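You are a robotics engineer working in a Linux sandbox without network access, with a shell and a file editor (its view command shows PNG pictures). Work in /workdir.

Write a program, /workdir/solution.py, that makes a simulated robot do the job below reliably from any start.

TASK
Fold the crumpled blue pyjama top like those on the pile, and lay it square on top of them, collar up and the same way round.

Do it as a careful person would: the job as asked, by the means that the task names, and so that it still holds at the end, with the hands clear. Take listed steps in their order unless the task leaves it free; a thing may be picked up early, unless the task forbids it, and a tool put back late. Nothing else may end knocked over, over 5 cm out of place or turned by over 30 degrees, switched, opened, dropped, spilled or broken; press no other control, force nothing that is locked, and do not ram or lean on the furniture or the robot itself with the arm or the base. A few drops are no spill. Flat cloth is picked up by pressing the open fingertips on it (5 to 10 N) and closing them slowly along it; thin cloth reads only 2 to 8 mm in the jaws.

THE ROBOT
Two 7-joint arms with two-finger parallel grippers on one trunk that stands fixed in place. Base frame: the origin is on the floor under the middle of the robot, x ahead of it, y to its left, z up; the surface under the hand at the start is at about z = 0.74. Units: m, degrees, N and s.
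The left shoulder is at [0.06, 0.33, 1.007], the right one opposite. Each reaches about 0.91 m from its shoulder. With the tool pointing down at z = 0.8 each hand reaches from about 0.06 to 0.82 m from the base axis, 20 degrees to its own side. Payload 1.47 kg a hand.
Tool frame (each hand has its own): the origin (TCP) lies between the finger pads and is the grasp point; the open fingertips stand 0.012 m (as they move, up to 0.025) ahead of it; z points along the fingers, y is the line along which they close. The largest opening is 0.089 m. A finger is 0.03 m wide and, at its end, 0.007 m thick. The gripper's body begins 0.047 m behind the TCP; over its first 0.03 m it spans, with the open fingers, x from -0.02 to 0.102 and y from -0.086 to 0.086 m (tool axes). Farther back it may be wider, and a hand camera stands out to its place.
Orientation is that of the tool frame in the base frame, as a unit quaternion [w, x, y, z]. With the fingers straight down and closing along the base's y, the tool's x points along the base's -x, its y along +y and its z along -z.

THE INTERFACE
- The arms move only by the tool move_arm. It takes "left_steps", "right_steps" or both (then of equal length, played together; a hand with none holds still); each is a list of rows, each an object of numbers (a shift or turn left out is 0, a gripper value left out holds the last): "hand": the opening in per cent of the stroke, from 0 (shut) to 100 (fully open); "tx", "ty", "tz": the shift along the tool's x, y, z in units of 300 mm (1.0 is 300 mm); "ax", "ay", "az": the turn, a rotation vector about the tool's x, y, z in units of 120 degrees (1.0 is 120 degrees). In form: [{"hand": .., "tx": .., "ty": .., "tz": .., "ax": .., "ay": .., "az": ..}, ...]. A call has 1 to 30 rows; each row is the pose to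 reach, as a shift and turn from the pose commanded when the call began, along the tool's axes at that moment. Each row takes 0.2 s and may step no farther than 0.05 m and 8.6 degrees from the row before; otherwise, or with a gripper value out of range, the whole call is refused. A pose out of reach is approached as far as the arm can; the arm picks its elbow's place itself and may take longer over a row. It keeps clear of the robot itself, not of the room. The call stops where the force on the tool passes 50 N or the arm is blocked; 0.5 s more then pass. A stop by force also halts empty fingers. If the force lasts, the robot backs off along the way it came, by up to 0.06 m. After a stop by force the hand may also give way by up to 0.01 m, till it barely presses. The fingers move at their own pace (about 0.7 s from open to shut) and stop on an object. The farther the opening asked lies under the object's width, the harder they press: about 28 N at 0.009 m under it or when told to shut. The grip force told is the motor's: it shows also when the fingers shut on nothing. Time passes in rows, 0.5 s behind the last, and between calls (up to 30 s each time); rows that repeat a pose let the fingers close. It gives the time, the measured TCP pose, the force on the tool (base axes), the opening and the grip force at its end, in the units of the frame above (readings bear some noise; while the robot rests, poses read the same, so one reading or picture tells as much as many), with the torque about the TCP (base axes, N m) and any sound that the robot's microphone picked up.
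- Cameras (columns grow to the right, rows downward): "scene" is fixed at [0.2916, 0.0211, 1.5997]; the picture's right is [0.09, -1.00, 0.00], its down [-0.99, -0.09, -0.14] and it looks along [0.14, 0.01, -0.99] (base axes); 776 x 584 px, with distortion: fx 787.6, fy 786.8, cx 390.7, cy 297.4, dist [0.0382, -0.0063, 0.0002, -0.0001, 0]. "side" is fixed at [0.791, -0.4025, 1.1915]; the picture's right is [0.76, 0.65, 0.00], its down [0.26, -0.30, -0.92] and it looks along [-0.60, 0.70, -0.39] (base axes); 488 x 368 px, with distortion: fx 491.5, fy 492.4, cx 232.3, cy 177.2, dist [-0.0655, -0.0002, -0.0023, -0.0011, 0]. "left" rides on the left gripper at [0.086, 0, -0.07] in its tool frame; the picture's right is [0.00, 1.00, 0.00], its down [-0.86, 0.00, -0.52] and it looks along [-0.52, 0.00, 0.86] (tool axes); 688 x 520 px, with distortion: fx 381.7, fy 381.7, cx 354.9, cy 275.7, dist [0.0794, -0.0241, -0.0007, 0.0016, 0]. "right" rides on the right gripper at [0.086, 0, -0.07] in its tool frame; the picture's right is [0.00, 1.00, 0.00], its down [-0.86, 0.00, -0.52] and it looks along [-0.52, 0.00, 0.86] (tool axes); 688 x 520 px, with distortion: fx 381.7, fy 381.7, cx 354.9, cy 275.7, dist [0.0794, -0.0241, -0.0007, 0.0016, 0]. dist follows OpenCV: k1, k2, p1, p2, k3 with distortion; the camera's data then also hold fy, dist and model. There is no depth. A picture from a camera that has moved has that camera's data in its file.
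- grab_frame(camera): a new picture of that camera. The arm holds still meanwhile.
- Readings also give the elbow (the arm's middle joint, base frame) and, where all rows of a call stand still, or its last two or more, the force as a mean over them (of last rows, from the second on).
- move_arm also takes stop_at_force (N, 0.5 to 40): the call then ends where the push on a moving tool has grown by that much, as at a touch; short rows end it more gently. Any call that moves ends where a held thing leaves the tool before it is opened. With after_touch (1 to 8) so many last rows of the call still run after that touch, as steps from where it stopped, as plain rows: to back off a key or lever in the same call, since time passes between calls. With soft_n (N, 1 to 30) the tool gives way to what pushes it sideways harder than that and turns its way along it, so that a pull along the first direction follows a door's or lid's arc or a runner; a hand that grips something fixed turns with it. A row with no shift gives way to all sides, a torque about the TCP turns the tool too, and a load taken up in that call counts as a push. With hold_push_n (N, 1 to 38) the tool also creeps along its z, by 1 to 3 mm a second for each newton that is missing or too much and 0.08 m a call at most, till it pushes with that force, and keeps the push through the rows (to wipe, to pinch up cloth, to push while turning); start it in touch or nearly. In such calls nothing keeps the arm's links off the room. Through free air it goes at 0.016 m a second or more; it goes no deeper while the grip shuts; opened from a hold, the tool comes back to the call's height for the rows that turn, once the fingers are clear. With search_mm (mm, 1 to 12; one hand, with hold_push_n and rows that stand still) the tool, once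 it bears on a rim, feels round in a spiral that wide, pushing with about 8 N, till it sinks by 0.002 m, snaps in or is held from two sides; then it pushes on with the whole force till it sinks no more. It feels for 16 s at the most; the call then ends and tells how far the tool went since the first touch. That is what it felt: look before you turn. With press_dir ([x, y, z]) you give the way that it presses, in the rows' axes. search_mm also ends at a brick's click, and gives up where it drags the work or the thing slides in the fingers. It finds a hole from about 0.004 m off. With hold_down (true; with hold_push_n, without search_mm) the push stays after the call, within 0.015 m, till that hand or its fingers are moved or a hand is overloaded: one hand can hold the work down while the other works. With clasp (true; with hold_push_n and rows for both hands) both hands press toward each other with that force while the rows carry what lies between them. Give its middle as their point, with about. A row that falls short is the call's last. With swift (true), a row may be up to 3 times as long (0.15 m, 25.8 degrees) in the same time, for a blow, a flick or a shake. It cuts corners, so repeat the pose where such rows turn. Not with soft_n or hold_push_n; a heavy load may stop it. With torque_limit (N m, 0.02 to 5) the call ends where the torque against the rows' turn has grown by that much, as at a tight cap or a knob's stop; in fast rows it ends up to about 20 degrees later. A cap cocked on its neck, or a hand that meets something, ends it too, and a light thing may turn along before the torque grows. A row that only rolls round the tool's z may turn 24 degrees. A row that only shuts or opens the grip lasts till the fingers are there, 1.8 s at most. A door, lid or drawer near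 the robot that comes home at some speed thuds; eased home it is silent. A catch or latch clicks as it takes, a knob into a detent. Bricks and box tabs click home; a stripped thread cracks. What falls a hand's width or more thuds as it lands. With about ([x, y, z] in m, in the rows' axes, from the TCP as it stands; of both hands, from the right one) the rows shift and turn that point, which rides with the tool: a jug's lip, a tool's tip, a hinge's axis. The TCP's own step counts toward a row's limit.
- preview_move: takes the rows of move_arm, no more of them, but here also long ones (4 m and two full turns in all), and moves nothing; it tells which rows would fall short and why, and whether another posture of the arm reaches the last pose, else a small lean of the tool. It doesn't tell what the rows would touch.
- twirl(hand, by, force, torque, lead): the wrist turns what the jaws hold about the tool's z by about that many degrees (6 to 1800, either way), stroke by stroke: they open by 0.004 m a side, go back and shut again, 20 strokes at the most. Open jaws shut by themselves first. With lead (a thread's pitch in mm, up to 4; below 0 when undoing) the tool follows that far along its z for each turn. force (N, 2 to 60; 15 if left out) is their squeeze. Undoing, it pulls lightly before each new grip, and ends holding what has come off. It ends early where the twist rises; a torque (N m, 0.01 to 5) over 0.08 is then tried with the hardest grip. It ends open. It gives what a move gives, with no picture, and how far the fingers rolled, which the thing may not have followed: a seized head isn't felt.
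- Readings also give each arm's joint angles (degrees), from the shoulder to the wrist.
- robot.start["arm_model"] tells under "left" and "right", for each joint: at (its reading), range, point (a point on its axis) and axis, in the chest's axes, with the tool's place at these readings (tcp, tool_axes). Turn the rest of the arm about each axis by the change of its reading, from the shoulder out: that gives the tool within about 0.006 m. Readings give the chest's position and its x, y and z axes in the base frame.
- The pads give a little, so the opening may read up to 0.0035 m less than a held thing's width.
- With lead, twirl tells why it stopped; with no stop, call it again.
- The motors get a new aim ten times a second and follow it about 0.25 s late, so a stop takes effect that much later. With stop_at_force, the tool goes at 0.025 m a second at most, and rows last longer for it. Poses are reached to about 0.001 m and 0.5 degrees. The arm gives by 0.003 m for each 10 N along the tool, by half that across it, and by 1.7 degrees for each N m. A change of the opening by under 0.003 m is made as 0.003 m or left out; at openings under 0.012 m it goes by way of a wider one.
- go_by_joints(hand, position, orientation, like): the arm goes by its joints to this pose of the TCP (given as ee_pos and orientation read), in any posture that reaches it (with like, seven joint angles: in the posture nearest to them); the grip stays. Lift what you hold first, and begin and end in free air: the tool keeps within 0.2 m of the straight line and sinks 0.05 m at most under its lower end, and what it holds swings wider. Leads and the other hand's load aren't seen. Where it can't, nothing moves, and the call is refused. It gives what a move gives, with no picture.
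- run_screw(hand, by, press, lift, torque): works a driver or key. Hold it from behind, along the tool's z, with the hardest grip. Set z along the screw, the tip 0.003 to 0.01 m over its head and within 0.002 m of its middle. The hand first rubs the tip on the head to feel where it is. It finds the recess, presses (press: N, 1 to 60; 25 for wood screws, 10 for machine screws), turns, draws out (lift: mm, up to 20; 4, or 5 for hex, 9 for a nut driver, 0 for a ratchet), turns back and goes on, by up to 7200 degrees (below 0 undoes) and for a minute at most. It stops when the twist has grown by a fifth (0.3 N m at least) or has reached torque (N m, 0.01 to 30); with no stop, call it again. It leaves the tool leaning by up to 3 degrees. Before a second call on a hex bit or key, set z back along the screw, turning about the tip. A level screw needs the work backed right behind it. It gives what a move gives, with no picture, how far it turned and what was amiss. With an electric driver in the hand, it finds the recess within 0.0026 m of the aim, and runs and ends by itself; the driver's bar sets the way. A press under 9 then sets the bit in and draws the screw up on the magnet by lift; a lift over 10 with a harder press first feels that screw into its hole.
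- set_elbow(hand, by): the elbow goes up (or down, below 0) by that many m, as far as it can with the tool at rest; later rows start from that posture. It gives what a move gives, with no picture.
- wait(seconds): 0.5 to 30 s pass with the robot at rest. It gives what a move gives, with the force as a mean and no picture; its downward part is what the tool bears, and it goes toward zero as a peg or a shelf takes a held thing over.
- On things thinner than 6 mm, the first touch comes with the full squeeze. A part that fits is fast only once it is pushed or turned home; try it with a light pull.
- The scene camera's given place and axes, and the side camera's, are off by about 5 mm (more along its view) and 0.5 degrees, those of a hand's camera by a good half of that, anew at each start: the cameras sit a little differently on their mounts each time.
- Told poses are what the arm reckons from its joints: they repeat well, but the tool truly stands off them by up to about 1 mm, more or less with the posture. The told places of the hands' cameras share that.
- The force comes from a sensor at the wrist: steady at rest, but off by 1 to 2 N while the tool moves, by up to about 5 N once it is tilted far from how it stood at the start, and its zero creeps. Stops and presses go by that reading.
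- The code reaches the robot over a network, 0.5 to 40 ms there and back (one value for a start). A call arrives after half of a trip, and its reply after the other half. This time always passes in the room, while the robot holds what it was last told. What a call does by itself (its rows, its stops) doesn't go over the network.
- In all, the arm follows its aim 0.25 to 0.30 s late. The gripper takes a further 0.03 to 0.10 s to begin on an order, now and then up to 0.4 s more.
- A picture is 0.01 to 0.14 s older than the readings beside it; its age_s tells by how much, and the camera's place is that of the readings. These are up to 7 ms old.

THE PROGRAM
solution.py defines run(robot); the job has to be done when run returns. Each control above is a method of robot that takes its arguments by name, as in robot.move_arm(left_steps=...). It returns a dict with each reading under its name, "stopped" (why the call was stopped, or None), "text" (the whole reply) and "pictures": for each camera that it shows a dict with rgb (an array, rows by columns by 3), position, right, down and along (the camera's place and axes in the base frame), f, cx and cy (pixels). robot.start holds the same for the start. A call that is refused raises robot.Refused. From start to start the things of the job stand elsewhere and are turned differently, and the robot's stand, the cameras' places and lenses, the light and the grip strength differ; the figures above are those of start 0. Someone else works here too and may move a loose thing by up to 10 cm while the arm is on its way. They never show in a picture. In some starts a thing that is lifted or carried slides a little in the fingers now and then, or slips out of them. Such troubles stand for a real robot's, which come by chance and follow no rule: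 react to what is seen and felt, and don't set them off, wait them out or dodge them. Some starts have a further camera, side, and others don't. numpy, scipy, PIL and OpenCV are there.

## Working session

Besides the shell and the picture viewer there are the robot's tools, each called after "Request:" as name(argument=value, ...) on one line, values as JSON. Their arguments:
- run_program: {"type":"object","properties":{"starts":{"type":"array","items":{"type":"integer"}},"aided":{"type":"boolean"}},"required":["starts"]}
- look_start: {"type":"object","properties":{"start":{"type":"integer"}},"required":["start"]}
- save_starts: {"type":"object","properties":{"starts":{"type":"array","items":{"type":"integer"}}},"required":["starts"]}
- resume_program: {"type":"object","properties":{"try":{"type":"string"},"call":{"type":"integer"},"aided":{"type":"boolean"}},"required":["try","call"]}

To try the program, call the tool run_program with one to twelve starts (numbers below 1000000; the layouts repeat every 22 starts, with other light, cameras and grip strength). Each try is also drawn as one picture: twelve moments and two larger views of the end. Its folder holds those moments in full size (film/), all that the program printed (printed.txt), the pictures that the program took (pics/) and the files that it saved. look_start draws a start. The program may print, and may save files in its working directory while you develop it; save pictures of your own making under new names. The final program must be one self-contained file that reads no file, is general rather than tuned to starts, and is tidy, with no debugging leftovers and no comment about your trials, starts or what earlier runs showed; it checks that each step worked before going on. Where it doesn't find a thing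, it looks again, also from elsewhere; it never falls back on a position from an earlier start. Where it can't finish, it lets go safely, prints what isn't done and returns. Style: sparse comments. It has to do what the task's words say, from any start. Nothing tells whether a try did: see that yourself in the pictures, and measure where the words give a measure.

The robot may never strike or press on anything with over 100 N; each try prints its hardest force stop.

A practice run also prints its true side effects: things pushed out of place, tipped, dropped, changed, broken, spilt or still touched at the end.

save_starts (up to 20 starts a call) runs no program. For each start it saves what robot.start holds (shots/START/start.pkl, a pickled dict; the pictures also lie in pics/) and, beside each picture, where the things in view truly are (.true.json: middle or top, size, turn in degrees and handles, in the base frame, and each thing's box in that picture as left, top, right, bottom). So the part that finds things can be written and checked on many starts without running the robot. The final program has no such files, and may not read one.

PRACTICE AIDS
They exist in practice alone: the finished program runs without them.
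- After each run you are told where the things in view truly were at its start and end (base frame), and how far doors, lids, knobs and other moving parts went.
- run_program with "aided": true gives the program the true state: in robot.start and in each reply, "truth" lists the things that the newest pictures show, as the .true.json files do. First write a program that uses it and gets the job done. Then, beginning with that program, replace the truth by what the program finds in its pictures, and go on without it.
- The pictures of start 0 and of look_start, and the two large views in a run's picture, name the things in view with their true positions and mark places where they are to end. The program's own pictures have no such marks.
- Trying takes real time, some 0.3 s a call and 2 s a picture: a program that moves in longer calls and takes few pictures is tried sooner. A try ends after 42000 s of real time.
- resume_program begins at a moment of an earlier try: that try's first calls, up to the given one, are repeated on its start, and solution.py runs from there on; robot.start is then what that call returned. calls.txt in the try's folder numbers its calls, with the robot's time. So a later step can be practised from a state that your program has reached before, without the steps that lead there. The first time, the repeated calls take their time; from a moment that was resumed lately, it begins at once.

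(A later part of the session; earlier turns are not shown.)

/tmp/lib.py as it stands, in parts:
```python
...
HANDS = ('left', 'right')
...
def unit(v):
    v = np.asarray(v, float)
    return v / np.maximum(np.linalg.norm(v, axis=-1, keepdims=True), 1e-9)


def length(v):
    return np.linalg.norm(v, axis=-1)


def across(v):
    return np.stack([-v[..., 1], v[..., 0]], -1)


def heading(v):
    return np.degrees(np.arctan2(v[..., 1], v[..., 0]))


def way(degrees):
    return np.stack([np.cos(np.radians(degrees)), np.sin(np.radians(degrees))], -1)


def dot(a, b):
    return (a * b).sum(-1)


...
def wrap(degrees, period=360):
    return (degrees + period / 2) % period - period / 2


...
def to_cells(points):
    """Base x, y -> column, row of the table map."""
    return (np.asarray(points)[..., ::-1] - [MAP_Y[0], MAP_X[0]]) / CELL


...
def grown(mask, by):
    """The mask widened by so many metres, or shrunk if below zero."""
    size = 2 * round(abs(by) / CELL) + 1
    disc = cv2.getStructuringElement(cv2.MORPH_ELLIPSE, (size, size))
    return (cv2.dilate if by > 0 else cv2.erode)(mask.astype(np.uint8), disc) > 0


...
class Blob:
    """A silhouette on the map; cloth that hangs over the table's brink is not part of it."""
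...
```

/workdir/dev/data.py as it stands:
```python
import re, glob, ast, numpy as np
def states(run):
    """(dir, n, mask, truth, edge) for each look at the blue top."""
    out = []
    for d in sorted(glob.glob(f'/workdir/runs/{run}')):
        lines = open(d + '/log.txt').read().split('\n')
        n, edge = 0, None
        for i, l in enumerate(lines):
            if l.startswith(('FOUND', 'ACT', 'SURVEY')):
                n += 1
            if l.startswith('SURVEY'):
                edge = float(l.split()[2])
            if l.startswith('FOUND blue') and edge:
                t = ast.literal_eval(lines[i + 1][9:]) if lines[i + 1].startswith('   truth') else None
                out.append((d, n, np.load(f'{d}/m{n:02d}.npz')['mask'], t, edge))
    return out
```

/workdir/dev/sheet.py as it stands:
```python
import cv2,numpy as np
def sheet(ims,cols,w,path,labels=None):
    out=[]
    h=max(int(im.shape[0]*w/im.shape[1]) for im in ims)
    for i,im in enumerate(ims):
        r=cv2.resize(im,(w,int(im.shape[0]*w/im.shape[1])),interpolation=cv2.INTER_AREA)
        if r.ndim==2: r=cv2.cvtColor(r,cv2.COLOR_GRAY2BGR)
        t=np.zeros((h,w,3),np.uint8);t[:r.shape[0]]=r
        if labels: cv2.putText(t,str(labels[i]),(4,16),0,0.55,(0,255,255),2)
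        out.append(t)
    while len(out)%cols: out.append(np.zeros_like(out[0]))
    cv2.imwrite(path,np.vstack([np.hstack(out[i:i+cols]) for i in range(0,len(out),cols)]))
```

```bash
cd /workdir; grep -n -A28 "ACT cost 2.2" runs/007_start17/log.txt | cut -c1-250 | grep -v truth | head -24; python - <<'EOF'
import sys,cv2
sys.path.insert(0,'dev')
from sheet import sheet
fs=['17/pics/154_scene','17/pics/155_side','17/pics/160_scene','17/pics/161_side','17/pics/172_scene','17/pics/178_scene']
sheet([cv2.imread(f'runs/007_start{f}.png') for f in fs],3,600,'view/a.png',fs)
EOF
```

```text
144:ACT cost 2.2  {'left': [0.64, 0.21, 0.75, -76.32, 0.0, -0.0], 'right': [0.78, -0.04, 0.75, 58.68, 10.4, 17.09]} -> {'left': [0.55, 0.19, 0.76, -76.32, 18.52, 7.57], 'right': [0.56, -0.08, 0.76, 58.68, 11.51, 15.05]} {}
145-   #125 195.4s r3214 move12 L [0.645, 0.214, 0.879] F[-0.1, 0.3, 0.0] g34.5 q[2, 29, 11, 92, -6, 58, -60] R [0.779, -0.051, 0.882] F[-0.4, 0.2, -0.3] g34.5 q[4, 58, 28, 53, -13, 52, -36] 
146-   #126 197.1s r3220 move2 L [0.644, 0.211, 0.828] F[0.0, 0.3, 0.3] g34.5 q[2, 33, 10, 95, -7, 52, -60] R [0.778, -0.05, 0.828] F[-0.2, -0.1, -0.1] g34.5 q[5, 64, 27, 52, -13, 50, -37] 
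147-   #127 199.1s r3252 move3 L [0.645, 0.212, 0.768] F[-0.2, 0.8, 3.1] g34.5 q[2, 39, 10, 96, -8, 45, -59] R [0.778, -0.051, 0.77] F[-1.0, -0.1, 2.8] g34.5 q[5, 68, 26, 52, -13, 45, -38] 
148-   #128 199.8s r3270 move1 L [0.645, 0.212, 0.768] F[0.1, 0.9, 4.6] g34.5 q[2, 39, 10, 96, -8, 45, -59] R [0.778, -0.05, 0.77] F[-1.3, -0.3, 4.1] g34.5 q[5, 68, 26, 52, -13, 45, -38] 
149-   #129 200.6s r3289 move1 L [0.645, 0.212, 0.768] F[-0.4, 1.1, 6.2] g34.5 q[2, 39, 10, 96, -8, 45, -59] R [0.778, -0.051, 0.77] F[-1.2, -0.4, 5.8] g34.5 q[5, 68, 26, 52, -13, 44, -38] 
150-   #130 202.1s r3335 move5 L [0.629, 0.208, 0.768] F[1.1, 0.2, 4.3] g4.0 q[3, 36, 10, 100, -8, 43, -58] R [0.765, -0.042, 0.77] F[0.8, -0.3, 3.9] g2.7 q[3, 66, 28, 59, -17, 42, -34] 
151-   #131 205.3s r3436 move12 L [0.541, 0.187, 0.783] F[0.2, 0.2, 0.4] g4.0 q[20, 18, -3, 132, -40, 18, -21] R [0.559, -0.09, 0.78] F[-0.1, 0.2, 2.4] g2.7 q[-8, 29, 31, 124, -15, 14, -27] 
152-PICS before release 133
153-   #134 208.4s r3524 move6 L [0.483, 0.172, 0.884] F[0.2, 0.3, 0.2] g22.7 q[22, -3, 2, 140, -27, 32, -30] R [0.501, -0.104, 0.879] F[-0.4, 0.3, -0.1] g22.7 q[-31, 4, 56, 135, 11, 25, -43] 
154-   #135 211.1s r3533 move11 L [0.432, 0.157, 1.236] F[0.5, 0.4, 0.3] g88.5 q[14, -29, 12, 110, -7, 71, 27] R [0.433, -0.113, 1.236] F[0.0, -0.3, -0.7] g88.7 q[-36, -43, 43, 105, 25, 77, 6] 
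155-FOUND blue top pics 2 z 0.748 area 0.0643 centre [0.536, 0.023] long [0.438]
157-FIT n48 motif False err 0.25 worst 0.016 centre [0.546, 0.021] turn 192.4 crease 0 offset 1.000
158-BOX centre [0.536, 0.012] axis -78.5 w 0.159 l 0.428 fill 0.94 spill 0.008
159-STRIP at call 137
160-PICS strip 139
161-ACT cost 3.8  {'left': [0.56, 0.22, 0.75, 41.47, -18.73, -16.56], 'right': [0.45, 0.2, 0.75, -18.53, 9.48, -3.18]} -> {'left': [0.64, -0.14, 0.77, 41.47, 7.61, -7.19], 'right': [0.51, -0.17, 0.77, -18.53, 3.51, 26.22]} {}
162-   #140 215.7s r3551 move11 L [0.569, 0.229, 0.882] F[-0.2, 0.1, 0.2] g33.5 q[4, 27, 0, 93, 18, 77, 38] R [0.442, 0.201, 0.882] F[-0.3, 0.4, -0.3] g33.5 q[-83, -61, 110, 74, 48, 74, 51] 
163-   #141 217.2s r3555 set_0 R [0.441, 0.201, 0.883] F[0.1, 0.5, -0.1] g33.5 q[-104, -41, 154, 77, 8, 61, 70] 
164-       ['right hand out of reach, approached as far as the arm can: row 1']
165-   #142 218.9s r3561 move2 L [0.568, 0.23, 0.832] F[-0.2, 0.3, 0.3] g33.5 q[4, 31, 0, 96, 19, 71, 36] R [0.442, 0.201, 0.831] F[0.0, 0.3, 0.3] g33.5 q[-102, -46, 150, 79, 12, 56, 68] 
166-   #143 220.1s r3574 move3 L [0.568, 0.23, 0.772] F[0.0, 0.3, 0.5] g33.5 q[4, 37, 0, 97, 19, 64, 34] R [0.442, 0.2, 0.772] F[-0.1, 0.1, 0.3] g33.5 q[-103, -50, 153, 81, 14, 49, 69] 
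167-   #144 220.8s r3589 move1 L [0.568, 0.229, 0.769] F[0.0, 0.4, 1.9] g33.5 q[4, 37, 0, 97, 19, 64, 33] R [0.442, 0.201, 0.769] F[-0.2, -0.1, 2.6] g33.5 q[-103, -51, 153, 81, 14, 49, 69] 
168-   #145 221.6s r3603 move1 L [0.568, 0.229, 0.769] F[-1.9, -0.4, 6.6] g33.5 q[4, 37, 0, 97, 19, 64, 33] R [0.442, 0.201, 0.768] F[-1.0, -1.0, 4.8] g34.0 q[-103, -51, 153, 80, 14, 49, 69] 
```

View /workdir/view/a.png

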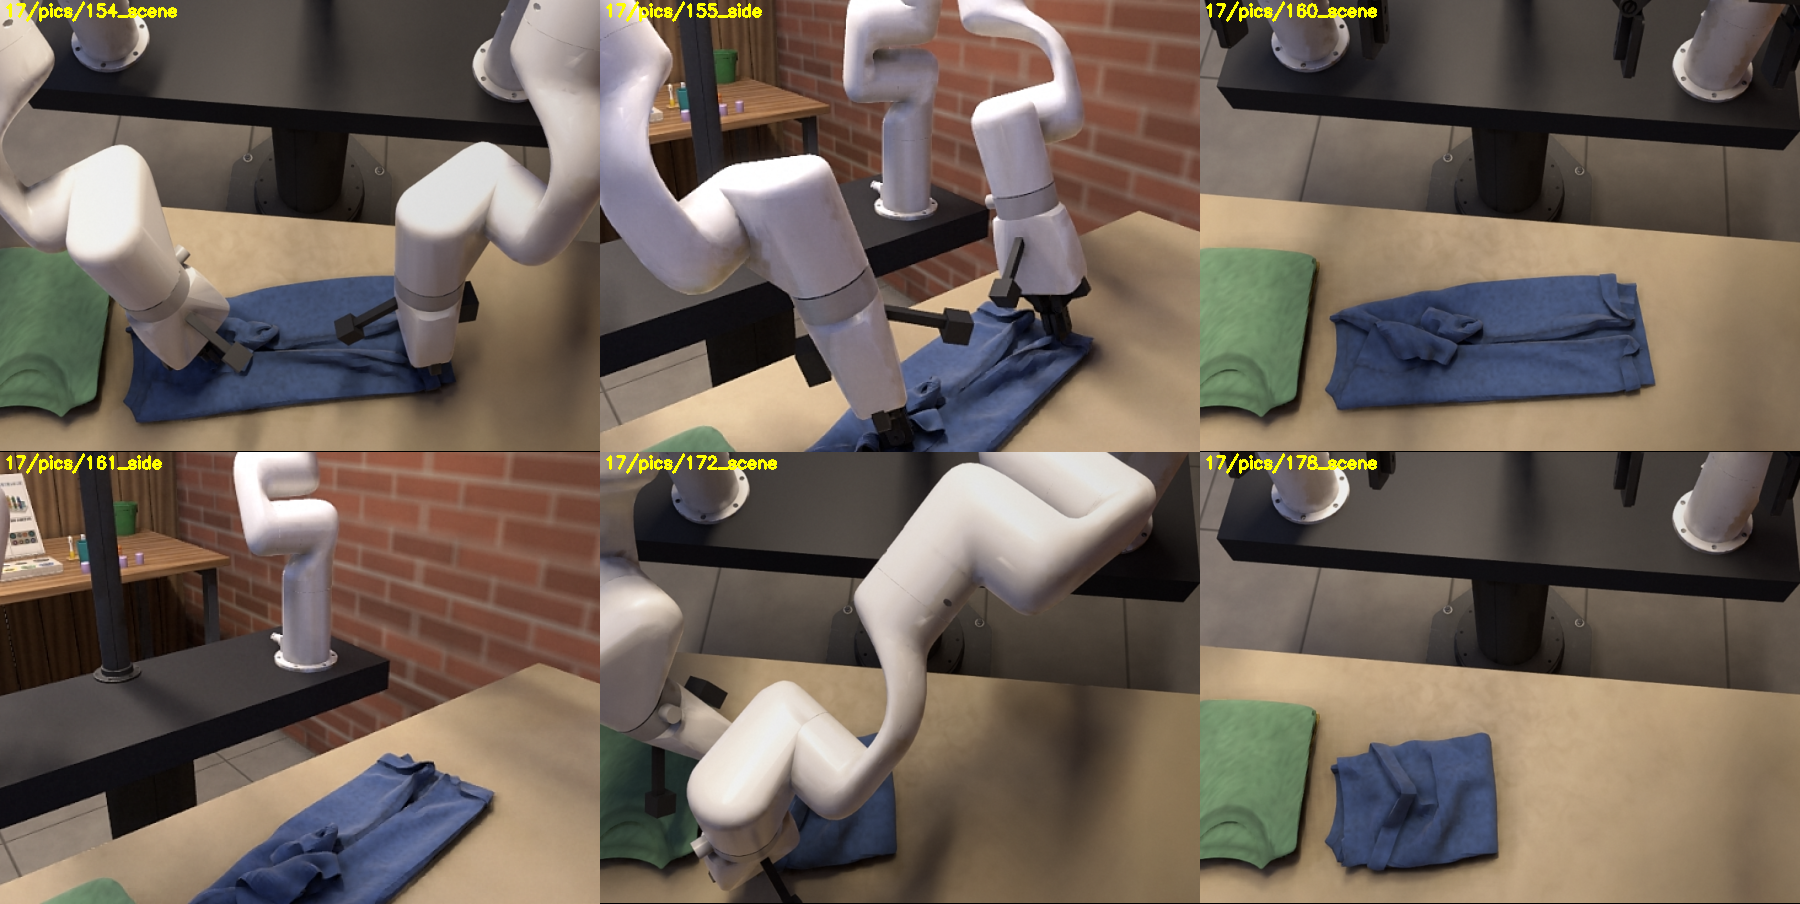

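```bash
cd /workdir; cat > dev/t_lay.py <<'EOF'
import sys,re,glob,ast
sys.path.insert(0,'/tmp')
from lib import *
for d in sorted(glob.glob('/workdir/runs/'+sys.argv[1])):
    lines=open(d+'/log.txt').read().split('\n')
    n=0; print(d); moves=[]; act=None
    for l in lines:
        if l.startswith(('FOUND','ACT','SURVEY')): n+=1
        if l.startswith('FLAT'): break
        if l.startswith('   hold'): print('       ',l.strip())
        if l.startswith('ACT'):
            m=re.match(r'ACT cost (\S+) (\w*) (\{.*?\}) -> (\{.*?\})',l); act=(n,m[2],ast.literal_eval(m[3]),ast.literal_eval(m[4])); moves=[]
        if l.startswith('   #') and ' move' in l: moves.append(l)
        if l.startswith('PICS hang'): hang=moves[-1]
        if l.startswith('PICS before release'): low=moves[-1]; k=len(moves)
        if l.startswith('FOUND blue') and act and len(act[2])==2:
            def parse(s): return {h:(np.array(eval(p)),np.array(eval(f)),float(g)) for h,p,f,g in re.findall(r'([LR]) (\[.*?\]) F(\[.*?\]) g(\S+)',s)}
            a,b,c=parse(hang),parse(low),parse(moves[k])
            drag=unit(across(b['L'][0][:2]-b['R'][0][:2])); drag*=np.sign(drag@(b['L'][0]-a['L'][0])[:2])
            out=[]
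            for h in HANDS:
                e=np.array(act[3][h]); p=np.array(act[2][h]); H=h[0].upper()
                out.append(f"{H} pitch{way(p[3])@p[4:]:.0f} jaw-drag{wrap(e[3]+90-heading(drag),180):.0f} back{-e[4:]@drag:.0f} side{e[4:]@across(drag):.0f} g{b[H][2]} on{(c[H][0]-b[H][0])[:2]@drag*1000:.0f}")
            print(f'  m{act[0]} {act[1]} drag {heading(drag):.0f} span {length(a["L"][0]-a["R"][0]):.3f}->{length(b["L"][0]-b["R"][0]):.3f} pull {(a["R"][1]-a["L"][1])@unit(a["L"][0]-a["R"][0])/2:.1f}', ' | '.join(out))
            act=None
        if l.startswith('READY'): print('    ',l)
EOF
python dev/t_lay.py '007_*' | grep -v "hold.*None" | sed "s/hold (('\([a-z]*\)', \(-\?1\)), ('\([a-z]*\)', \(-\?1\)))/\1\2 \3\4/" | awk '/front/{printf "%s;", $0; next} {print}' | sed 's/  */ /g' | cut -c1-330
```

```text
/workdir/runs/007_start0
 m6 ends drag -9 span 0.257->0.242 pull 1.5 L pitch0 jaw-drag86 back-11 side0 g2.3 on54 | R pitch0 jaw-drag-80 back0 side0 g6.9 on53
 m8 apex drag -20 span 0.384->0.359 pull 2.8 L pitch10 jaw-drag-55 back0 side0 g2.8 on54 | R pitch0 jaw-drag38 back0 side0 g4.4 on61
 m10 ends drag -20 span 0.447->0.438 pull 1.8 L pitch0 jaw-drag90 back0 side0 g6.0 on53 | R pitch0 jaw-drag85 back0 side0 g2.8 on60
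 m12 apex drag -9 span 0.329->0.321 pull 1.7 L pitch0 jaw-drag-57 back-11 side0 g6.0 on53 | R pitch0 jaw-drag9 back0 side0 g3.7 on53
 m14 ends drag -20 span 0.377->0.377 pull 0.7 L pitch20 jaw-drag83 back0 side0 g4.4 on53 | R pitch0 jaw-drag78 back0 side0 g2.1 on60
 m18 ends drag -20 span 0.397->0.394 pull 0.8 L pitch0 jaw-drag82 back0 side0 g6.0 on53 | R pitch0 jaw-drag-67 back0 side0 g3.7 on60
 m20 apex drag -9 span 0.334->0.327 pull 1.1 L pitch0 jaw-drag-51 back-11 side0 g3.7 on53 | R pitch0 jaw-drag4 back0 side0 g3.2 on55
 m22 ends drag -20 span 0.416->0.412 pull 1.4 L pitch15 jaw-drag-80 back0 side0 g3.9 on54 | R pitch0 jaw-drag-69 back0 side0 g2.3 on60
 m26 ends drag -20 span 0.405->0.401 pull 1.1 L pitch0 jaw-drag-87 back0 side0 g2.1 on53 | R pitch0 jaw-drag41 back0 side0 g2.3 on61
 hem-1 cuff-1 front 1.0 6.7; hem1 hem-1 front 1.0 14.6;/workdir/runs/007_start11
 m8 ends drag -1 span 0.417->0.422 pull 0.8 L pitch0 jaw-drag-83 back1 side8 g2.0 on54 | R pitch0 jaw-drag-78 back-10 side24 g6.4 on57
 READY False misses 0 corners [0.01, 0.012, 0.006, 0.016] core 0.093 strain 20.9
 hem1 cuff1 front 0.0 39.3; hem1 hem-1 front 0.0 39.7; cuff1 cuff-1 front 0.0 48.5; m10 drag -7 span 0.304->0.309 pull 0.8 L pitch0 jaw-drag-89 back-14 side12 g4.8 on0 | R pitch25 jaw-drag39 back-25 side43 g3.3 on1
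 READY False misses 1 corners [0.009, 0.0, 0.034, 0.03] core 0.017 strain 25.3
 hem1 cuff1 front 1.0 30.0; m12 drag -4 span 0.336->0.334 pull 1.6 L pitch0 jaw-drag-73 back-12 side11 g3.3 on26 | R pitch0 jaw-drag11 back-24 side40 g4.0 on28
 READY False misses 2 corners [-0.0, 0.002, 0.055, 0.014] core 0.003 strain 29.7
 m16 ends drag -1 span 0.447->0.448 pull 1.4 L pitch0 jaw-drag-89 back1 side8 g2.4 on54 | R pitch0 jaw-drag-87 back-10 side24 g4.4 on54
 cuff1 cuff-1 front 0.3 61.3; m18 drag -10 span 0.379->0.371 pull 3.3 L pitch0 jaw-drag-75 back-5 side14 g3.3 on55 | R pitch15 jaw-drag84 back-1 side29 g2.4 on56
 hem1 cuff1 front 0.3 47.4; hem1 hem-1 front 0.3 49.0; cuff1 cuff-1 front 0.3 64.9; m20 drag -10 span 0.313->0.309 pull 1.9 L pitch0 jaw-drag-77 back-12 side14 g4.8 on27 | R pitch10 jaw-drag55 back-17 side45 g4.0 on29
 READY True misses 6 corners [0.002, 0.002, 0.043, 0.051] core 0.003 strain 30.3
/workdir/runs/007_start13
 m6 ends drag 8 span 0.233->0.231 pull 1.4 L pitch0 jaw-drag72 back12 side-8 g4.4 on55 | R pitch0 jaw-drag-76 back-6 side-1 g4.4 on54
 m8 apex drag 158 span 0.311->0.307 pull 0.9 L pitch0 jaw-drag-20 back12 side6 g4.1 on55 | R pitch0 jaw-drag41 back30 side-1 g3.1 on61
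 hem1 cuff1 front 0.3 9.0; hem1 hem-1 front 0.3 17.5; m10 drag 22 span 0.345->0.329 pull 1.7 L pitch0 jaw-drag40 back28 side-6 g3.7 on54 | R pitch0 jaw-drag-74 back-16 side-5 g4.4 on54
 READY False misses 0 corners [0.017, 0.003, 0.028, 0.006] core 0.017 strain 6.6
 hem1 cuff1 front 0.0 7.7; hem-1 cuff-1 front 0.0 3.8; hem1 hem-1 front 0.0 16.0; cuff1 cuff-1 front 0.0 42.2; m12 drag 156 span 0.295->0.298 pull 0.9 L pitch0 jaw-drag-8 back16 side11 g3.7 on60 | R pitch0 jaw-drag75 back30 side5 g2.4 on58
 READY True misses 4 corners [0.005, -0.004, 0.011, 0.008] core 0.007 strain 0.5
/workdir/runs/007_start17
 m8 ends drag -0 span 0.419->0.412 pull 1.5 L pitch0 jaw-drag83 back4 side-2 g3.2 on54 | R pitch0 jaw-drag-88 back4 side3 g6.5 on53
 hem1 cuff1 front 0.3 23.9; hem-1 cuff-1 front 0.3 22.5; hem1 hem-1 front 0.3 18.6; cuff1 cuff-1 front 0.3 35.2; m10 drag 169 span 0.303->0.279 pull 1.8 L pitch0 jaw-drag15 back10 side1 g3.2 on61 | R pitch0 jaw-drag-15 back20 side-0 g3.2 on61
 READY False misses 0 corners [0.01, 0.052, 0.001, 0.033] core 0.01 strain 5.1
 hem1 cuff1 front 0.0 15.2; hem-1 cuff-1 front 0.0 44.0; hem1 hem-1 front 0.0 17.0; cuff1 cuff-1 front 0.0 46.6; m12 drag 180 span 0.256->0.235 pull 1.0 L pitch0 jaw-drag83 back13 side-4 g4.7 on59 | R pitch0 jaw-drag31 back14 side3 g4.5 on60
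 READY True misses 4 corners [0.017, 0.032, 0.009, -0.003] core 0.008 strain 7.5
/workdir/runs/007_start21
 m8 ends drag 9 span 0.400->0.394 pull 1.3 L pitch0 jaw-drag87 back16 side-6 g5.1 on54 | R pitch0 jaw-drag-71 back0 side-3 g5.1 on53
 hem1 cuff1 front 0.38 27.5; hem-1 cuff-1 front 0.38 17.1; hem1 hem-1 front 0.38 19.7; cuff1 cuff-1 front 0.38 34.5; m10 drag -177 span 0.269->0.248 pull 0.8 L pitch0 jaw-drag-46 back18 side-6 g4.9 on59 | R pitch0 jaw-drag-90 back15 side10 g3.5 on59
 READY False misses 0 corners [0.005, -0.004, 0.007, 0.039] core 0.054 strain 3.9
 hem1 cuff1 front 1.0 23.8; hem-1 cuff-1 front 1.0 10.7; hem1 hem-1 front 1.0 22.9; cuff1 cuff-1 front 1.0 54.1; m12 drag 7 span 0.277->0.265 pull 2.5 L pitch0 jaw-drag-6 back5 side-10 g5.1 on54 | R pitch0 jaw-drag78 back-15 side8 g3.5 on54
 READY False misses 4 corners [0.047, 0.042, 0.012, 0.0] core 0.055 strain 81.0
 hem1 cuff1 front 0.0 13.6; hem-1 cuff-1 front 0.0 28.4; cuff1 cuff-1 front 0.0 52.5; m14 drag 4 span 0.315->0.310 pull 1.9 L pitch0 jaw-drag45 back5 side-10 g6.5 on53 | R pitch25 jaw-drag-68 back-12 side8 g4.1 on52
 READY False misses 5 corners [0.052, 0.039, 0.013, 0.0] core 0.045 strain 6.8
 hem1 cuff1 front 0.0 14.7; hem-1 cuff-1 front 0.0 28.4; hem1 hem-1 front 0.0 23.4; cuff1 cuff-1 front 0.0 62.0; m16 drag 4 span 0.303->0.303 pull 1.4 L pitch5 jaw-drag48 back3 side-11 g5.1 on53 | R pitch15 jaw-drag-65 back-12 side8 g6.5 on53
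 READY False misses 6 corners [0.046, 0.033, 0.026, 0.0] core 0.037 strain 7.1
 hem1 cuff1 front 0.0 16.1; hem-1 cuff-1 front 0.0 28.6; hem1 hem-1 front 0.0 23.5; cuff1 cuff-1 front 0.0 67.9; m18 drag 2 span 0.284->0.279 pull 0.8 L pitch0 jaw-drag49 back4 side-10 g5.9 on53 | R pitch15 jaw-drag-65 back-7 side7 g5.7 on54
 READY False misses 7 corners [0.05, 0.04, 0.031, 0.0] core 0.036 strain 6.4
 hem1 cuff1 front 0.0 20.3; hem-1 cuff-1 front 0.0 12.0; hem1 hem-1 front 0.0 23.2; m20 drag -173 span 0.302->0.286 pull 0.8 L pitch0 jaw-drag-13 back18 side-4 g3.2 on59 | R pitch0 jaw-drag71 back15 side10 g3.5 on60
 READY False misses 8 corners [0.046, 0.005, 0.029, 0.0] core 0.04 strain 8.0
 hem1 cuff1 front 0.0 19.3; hem-1 cuff-1 front 0.0 26.0; hem1 hem-1 front 0.0 25.7; m22 drag 1 span 0.336->0.338 pull 1.4 L pitch25 jaw-drag55 back3 side-10 g3.2 on52 | R pitch0 jaw-drag-73 back-7 side8 g4.9 on53
 READY True misses 9 corners [0.011, 0.003, 0.028, 0.0] core 0.003 strain 4.5
/workdir/runs/007_start8
 m8 ends drag 18 span 0.397->0.387 pull 1.4 L pitch0 jaw-drag-79 back30 side-1 g4.7 on55 | R pitch0 jaw-drag-70 back-1 side-4 g4.0 on54
 hem1 cuff1 front 0.5 27.2; hem-1 cuff-1 front 0.5 14.3; hem1 hem-1 front 0.5 19.9; cuff1 cuff-1 front 0.5 35.1; m10 drag 5 span 0.276->0.264 pull 2.1 L pitch0 jaw-drag-42 back11 side-10 g6.5 on54 | R pitch0 jaw-drag-87 back-5 side5 g4.3 on55
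 READY False misses 0 corners [0.035, 0.034, 0.034, -0.003] core 0.052 strain 4.7
 hem1 cuff1 front 0.0 5.9; hem-1 cuff-1 front 0.0 6.9; hem1 hem-1 front 0.0 20.8; cuff1 cuff-1 front 0.0 44.1; m12 drag 2 span 0.301->0.297 pull 1.8 L pitch5 jaw-drag47 back9 side-10 g3.6 on53 | R pitch15 jaw-drag84 back-3 side5 g5.8 on54
 READY False misses 1 corners [0.035, 0.026, 0.055, -0.001] core 0.036 strain 2.4
 hem1 cuff1 front 0.0 7.7; hem-1 cuff-1 front 0.0 10.0; hem1 hem-1 front 0.0 22.0; cuff1 cuff-1 front 0.0 51.3; m14 drag 2 span 0.278->0.281 pull 0.5 L pitch0 jaw-drag47 back8 side-11 g3.6 on53 | R pitch5 jaw-drag-67 back-3 side5 g4.7 on52
 READY False misses 5 corners [0.032, 0.017, 0.065, 0.0] core 0.036 strain 2.3
 hem1 cuff1 front 0.0 10.1; hem-1 cuff-1 front 0.0 12.2; hem1 hem-1 front 0.0 23.7; cuff1 cuff-1 front 0.0 58.8; m16 drag 1 span 0.312->0.298 pull 3.7 L pitch0 jaw-drag46 back7 side-11 g4.7 on52 | R pitch5 jaw-drag-67 back-3 side5 g4.3 on53
 READY False misses 6 corners [0.055, 0.016, 0.06, 0.005] core 0.025 strain 3.7
 hem1 cuff1 front 0.0 16.4; hem-1 cuff-1 front 0.0 11.4; hem1 hem-1 front 0.0 22.0; cuff1 cuff-1 front 0.0 66.6; m18 drag 178 span 0.321->0.298 pull 1.6 L pitch0 jaw-drag-15 back8 side-0 g2.9 on57 | R pitch0 jaw-drag68 back27 side8 g2.9 on60
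 READY False misses 7 corners [0.076, -0.0, 0.044, 0.0] core 0.048 strain 4.2
 hem1 cuff1 front 0.0 19.8; hem-1 cuff-1 front 0.0 8.1; hem1 hem-1 front 0.0 21.4; m20 drag 178 span 0.280->0.264 pull 1.0 L pitch0 jaw-drag-45 back8 side-0 g3.6 on57 | R pitch0 jaw-drag84 back27 side8 g3.6 on58
 READY False misses 8 corners [0.072, -0.002, 0.058, 0.008] core 0.053 strain 4.0
 hem1 cuff1 front 0.0 16.7; hem-1 cuff-1 front 0.0 13.7; hem1 hem-1 front 0.0 21.2; m22 drag 176 span 0.260->0.237 pull 1.7 L pitch0 jaw-drag-44 back8 side-0 g4.3 on59 | R pitch0 jaw-drag84 back27 side7 g4.0 on60
 READY False misses 9 corners [0.072, -0.002, 0.072, 0.025] core 0.064 strain 6.4
 hem1 cuff1 front 0.0 13.7; hem-1 cuff-1 front 0.0 18.0; hem1 hem-1 front 0.0 20.0; m24 drag -0 span 0.242->0.248 pull 0.8 L pitch25 jaw-drag64 back6 side-11 g2.9 on53 | R pitch0 jaw-drag-65 back-3 side5 g5.0 on54
 READY False misses 10 corners [0.074, 0.007, 0.047, -0.001] core 0.051 strain 4.1
 hem1 cuff1 front 0.0 12.7; hem-1 cuff-1 front 0.0 14.6; hem1 hem-1 front 0.0 20.3;
```

```bash
cd /workdir; python - <<'EOF'
import sys,cv2,glob
sys.path.insert(0,'dev')
from sheet import sheet
ims=[];names=[]
for k,n in ((17,9),(17,11),(17,13),(11,13),(11,21),(8,11),(21,13),(21,23)):
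    f=glob.glob(f'runs/007_start{k}/m{n:02d}_blue.png')[0]
    im=cv2.imread(f); import numpy as np
    m=(im[...,0].astype(int)-im[...,2]>15); ys,xs=np.nonzero(m); cy,cx=int(np.median(ys)),int(np.median(xs))
    im=cv2.copyMakeBorder(im,160,160,160,160,0)[cy+10:cy+310,cx+10:cx+310]
    im=np.clip(im.astype(float)*1.7,0,255).astype(np.uint8)
    ims.append(cv2.resize(im,None,fx=1.5,fy=1.5,interpolation=cv2.INTER_CUBIC)); names.append(f'{k} m{n}')
sheet(ims,4,450,'view/a.png',names)
EOF
```

```text
(no output)
```

View /workdir/view/a.png

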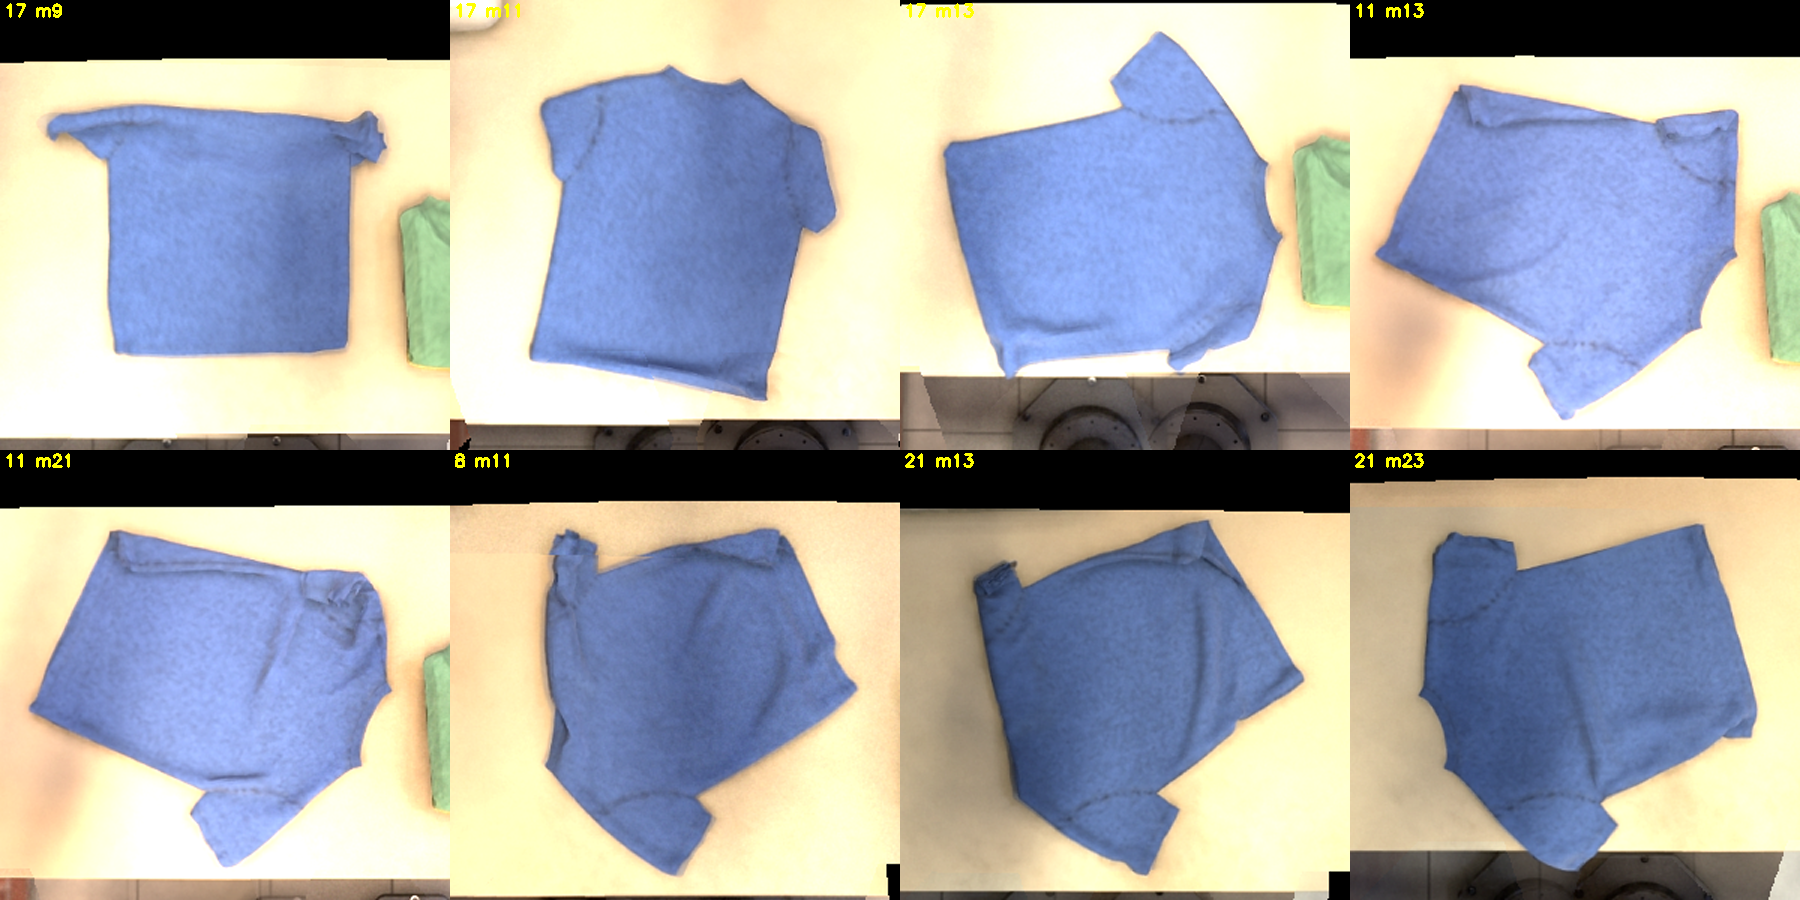

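```bash
cd /workdir; cat > dev/t_motif.py <<'EOF'
import sys,glob
sys.path.insert(0,'/tmp'); sys.path.insert(0,'dev')
from lib import *
import lib
from data import states
def yel(rgb):
    r, g, b = cv2.split(cv2.GaussianBlur(rgb.astype(np.float32), (0, 0), 0.5))
    return (np.minimum(r, 1.2 * g) - b) / (b + r + 14)
for d,n,mask,t,edge in states(sys.argv[1]):
    im=cv2.imread(glob.glob(f'{d}/m{n:02d}_blue.png')[0])[::-1,::-1,::-1]
    b=Blob(mask,edge); c=int(np.clip(to_cells(b.centre)[0],230,mask.shape[1]-230))
    dist=b.distance[10:450,c-230:c+230]; y=yel(im)
    hull=ndimage.binary_fill_holes(grown(grown(mask,0.025),-0.025))[10:450,c-230:c+230]
    inside=grown(hull,-0.006)
    oc=np.array(t['own_corners'])[:,:2]; front=float(dot(across(oc),np.roll(oc,-1,0)).sum())
    print(d[-7:],n,f'area {b.area:.3f} ccw {front:.2f}',[int(((y>th)&(dist<-0.005)).sum()) for th in (-0.05,0,0.05,0.1)],[int(((y>th)&inside).sum()) for th in (0.1,0.2)], 'blue',np.median(y[dist<-0.01]).round(2),'table',np.median(y[(dist>0.01)&(dist<0.03)]).round(2))
EOF
python dev/t_motif.py '007_*' | awk '$4>0.085' | head -60; python - <<'EOF'
import cv2,numpy as np,glob
ims=[]
for k,n in ((21,9),(8,9),(11,9),(11,19)):
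    im=cv2.imread(glob.glob(f'/workdir/runs/007_start{k}/m{n:02d}_blue.png')[0])
    ims.append(cv2.resize(im[60:320,80:380],None,fx=1.5,fy=1.5,interpolation=cv2.INTER_CUBIC))
cv2.imwrite('/workdir/view/a.png',np.hstack(ims))
EOF
```

```text
_start0 7 area 0.106 ccw -0.12 [0, 0, 0, 0] [18, 0] blue -0.22 table 0.19
_start0 9 area 0.091 ccw 0.07 [127, 92, 60, 45] [45, 22] blue -0.21 table 0.19
start11 9 area 0.115 ccw -0.23 [0, 0, 0, 0] [27, 9] blue -0.2 table 0.2
start11 11 area 0.128 ccw 0.21 [551, 449, 358, 310] [322, 231] blue -0.21 table 0.2
start11 13 area 0.134 ccw -0.20 [0, 0, 0, 0] [7, 2] blue -0.21 table 0.2
start11 17 area 0.089 ccw -0.03 [0, 0, 0, 0] [10, 4] blue -0.21 table 0.21
start11 19 area 0.110 ccw 0.19 [28, 14, 2, 0] [1, 0] blue -0.2 table 0.2
start11 21 area 0.131 ccw -0.19 [0, 0, 0, 0] [5, 0] blue -0.21 table 0.2
start11 23 area 0.092 ccw -0.06 [0, 0, 0, 0] [0, 0] blue -0.21 table 0.2
start11 24 area 0.092 ccw -0.06 [0, 0, 0, 0] [0, 0] blue -0.21 table 0.2
start13 7 area 0.097 ccw -0.13 [0, 0, 0, 0] [10, 0] blue -0.21 table 0.21
start13 9 area 0.096 ccw -0.14 [0, 0, 0, 0] [12, 2] blue -0.21 table 0.21
start13 11 area 0.135 ccw -0.24 [0, 0, 0, 0] [75, 15] blue -0.22 table 0.2
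start13 13 area 0.142 ccw -0.25 [0, 0, 0, 0] [17, 1] blue -0.22 table 0.2
start13 15 area 0.104 ccw -0.13 [0, 0, 0, 0] [0, 0] blue -0.22 table 0.2
start17 9 area 0.109 ccw -0.21 [0, 0, 0, 0] [0, 0] blue -0.25 table 0.18
start17 11 area 0.132 ccw -0.20 [0, 0, 0, 0] [4, 0] blue -0.25 table 0.18
start17 13 area 0.136 ccw -0.20 [0, 0, 0, 0] [8, 0] blue -0.25 table 0.17
start17 15 area 0.109 ccw -0.14 [0, 0, 0, 0] [6, 0] blue -0.24 table 0.18
start17 17 area 0.103 ccw -0.12 [0, 0, 0, 0] [5, 0] blue -0.25 table 0.18
start21 9 area 0.100 ccw 0.18 [24, 0, 0, 0] [240, 157] blue -0.27 table 0.17
start21 11 area 0.129 ccw 0.21 [476, 393, 348, 314] [329, 242] blue -0.25 table 0.18
start21 13 area 0.122 ccw -0.18 [0, 0, 0, 0] [15, 0] blue -0.25 table 0.19
start21 15 area 0.125 ccw -0.19 [0, 0, 0, 0] [10, 0] blue -0.26 table 0.17
start21 17 area 0.126 ccw -0.18 [0, 0, 0, 0] [11, 0] blue -0.25 table 0.18
start21 19 area 0.123 ccw -0.18 [0, 0, 0, 0] [9, 0] blue -0.26 table 0.17
start21 21 area 0.129 ccw -0.21 [0, 0, 0, 0] [37, 4] blue -0.25 table 0.18
start21 23 area 0.138 ccw -0.23 [0, 0, 0, 0] [9, 0] blue -0.26 table 0.17
start21 25 area 0.104 ccw -0.13 [0, 0, 0, 0] [0, 0] blue -0.27 table 0.16
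_start8 9 area 0.095 ccw 0.17 [30, 4, 0, 0] [49, 28] blue -0.22 table 0.2
_start8 11 area 0.125 ccw -0.18 [0, 0, 0, 0] [15, 1] blue -0.24 table 0.19
_start8 13 area 0.126 ccw -0.17 [0, 0, 0, 0] [9, 0] blue -0.24 table 0.19
_start8 15 area 0.129 ccw -0.16 [0, 0, 0, 0] [16, 0] blue -0.24 table 0.19
_start8 17 area 0.129 ccw -0.16 [0, 0, 0, 0] [30, 0] blue -0.24 table 0.19
_start8 19 area 0.128 ccw -0.17 [0, 0, 0, 0] [2, 0] blue -0.25 table 0.19
_start8 21 area 0.125 ccw -0.14 [0, 0, 0, 0] [6, 0] blue -0.24 table 0.19
_start8 23 area 0.121 ccw -0.13 [0, 0, 0, 0] [9, 0] blue -0.24 table 0.19
_start8 25 area 0.128 ccw -0.16 [0, 0, 0, 0] [4, 0] blue -0.24 table 0.19
```

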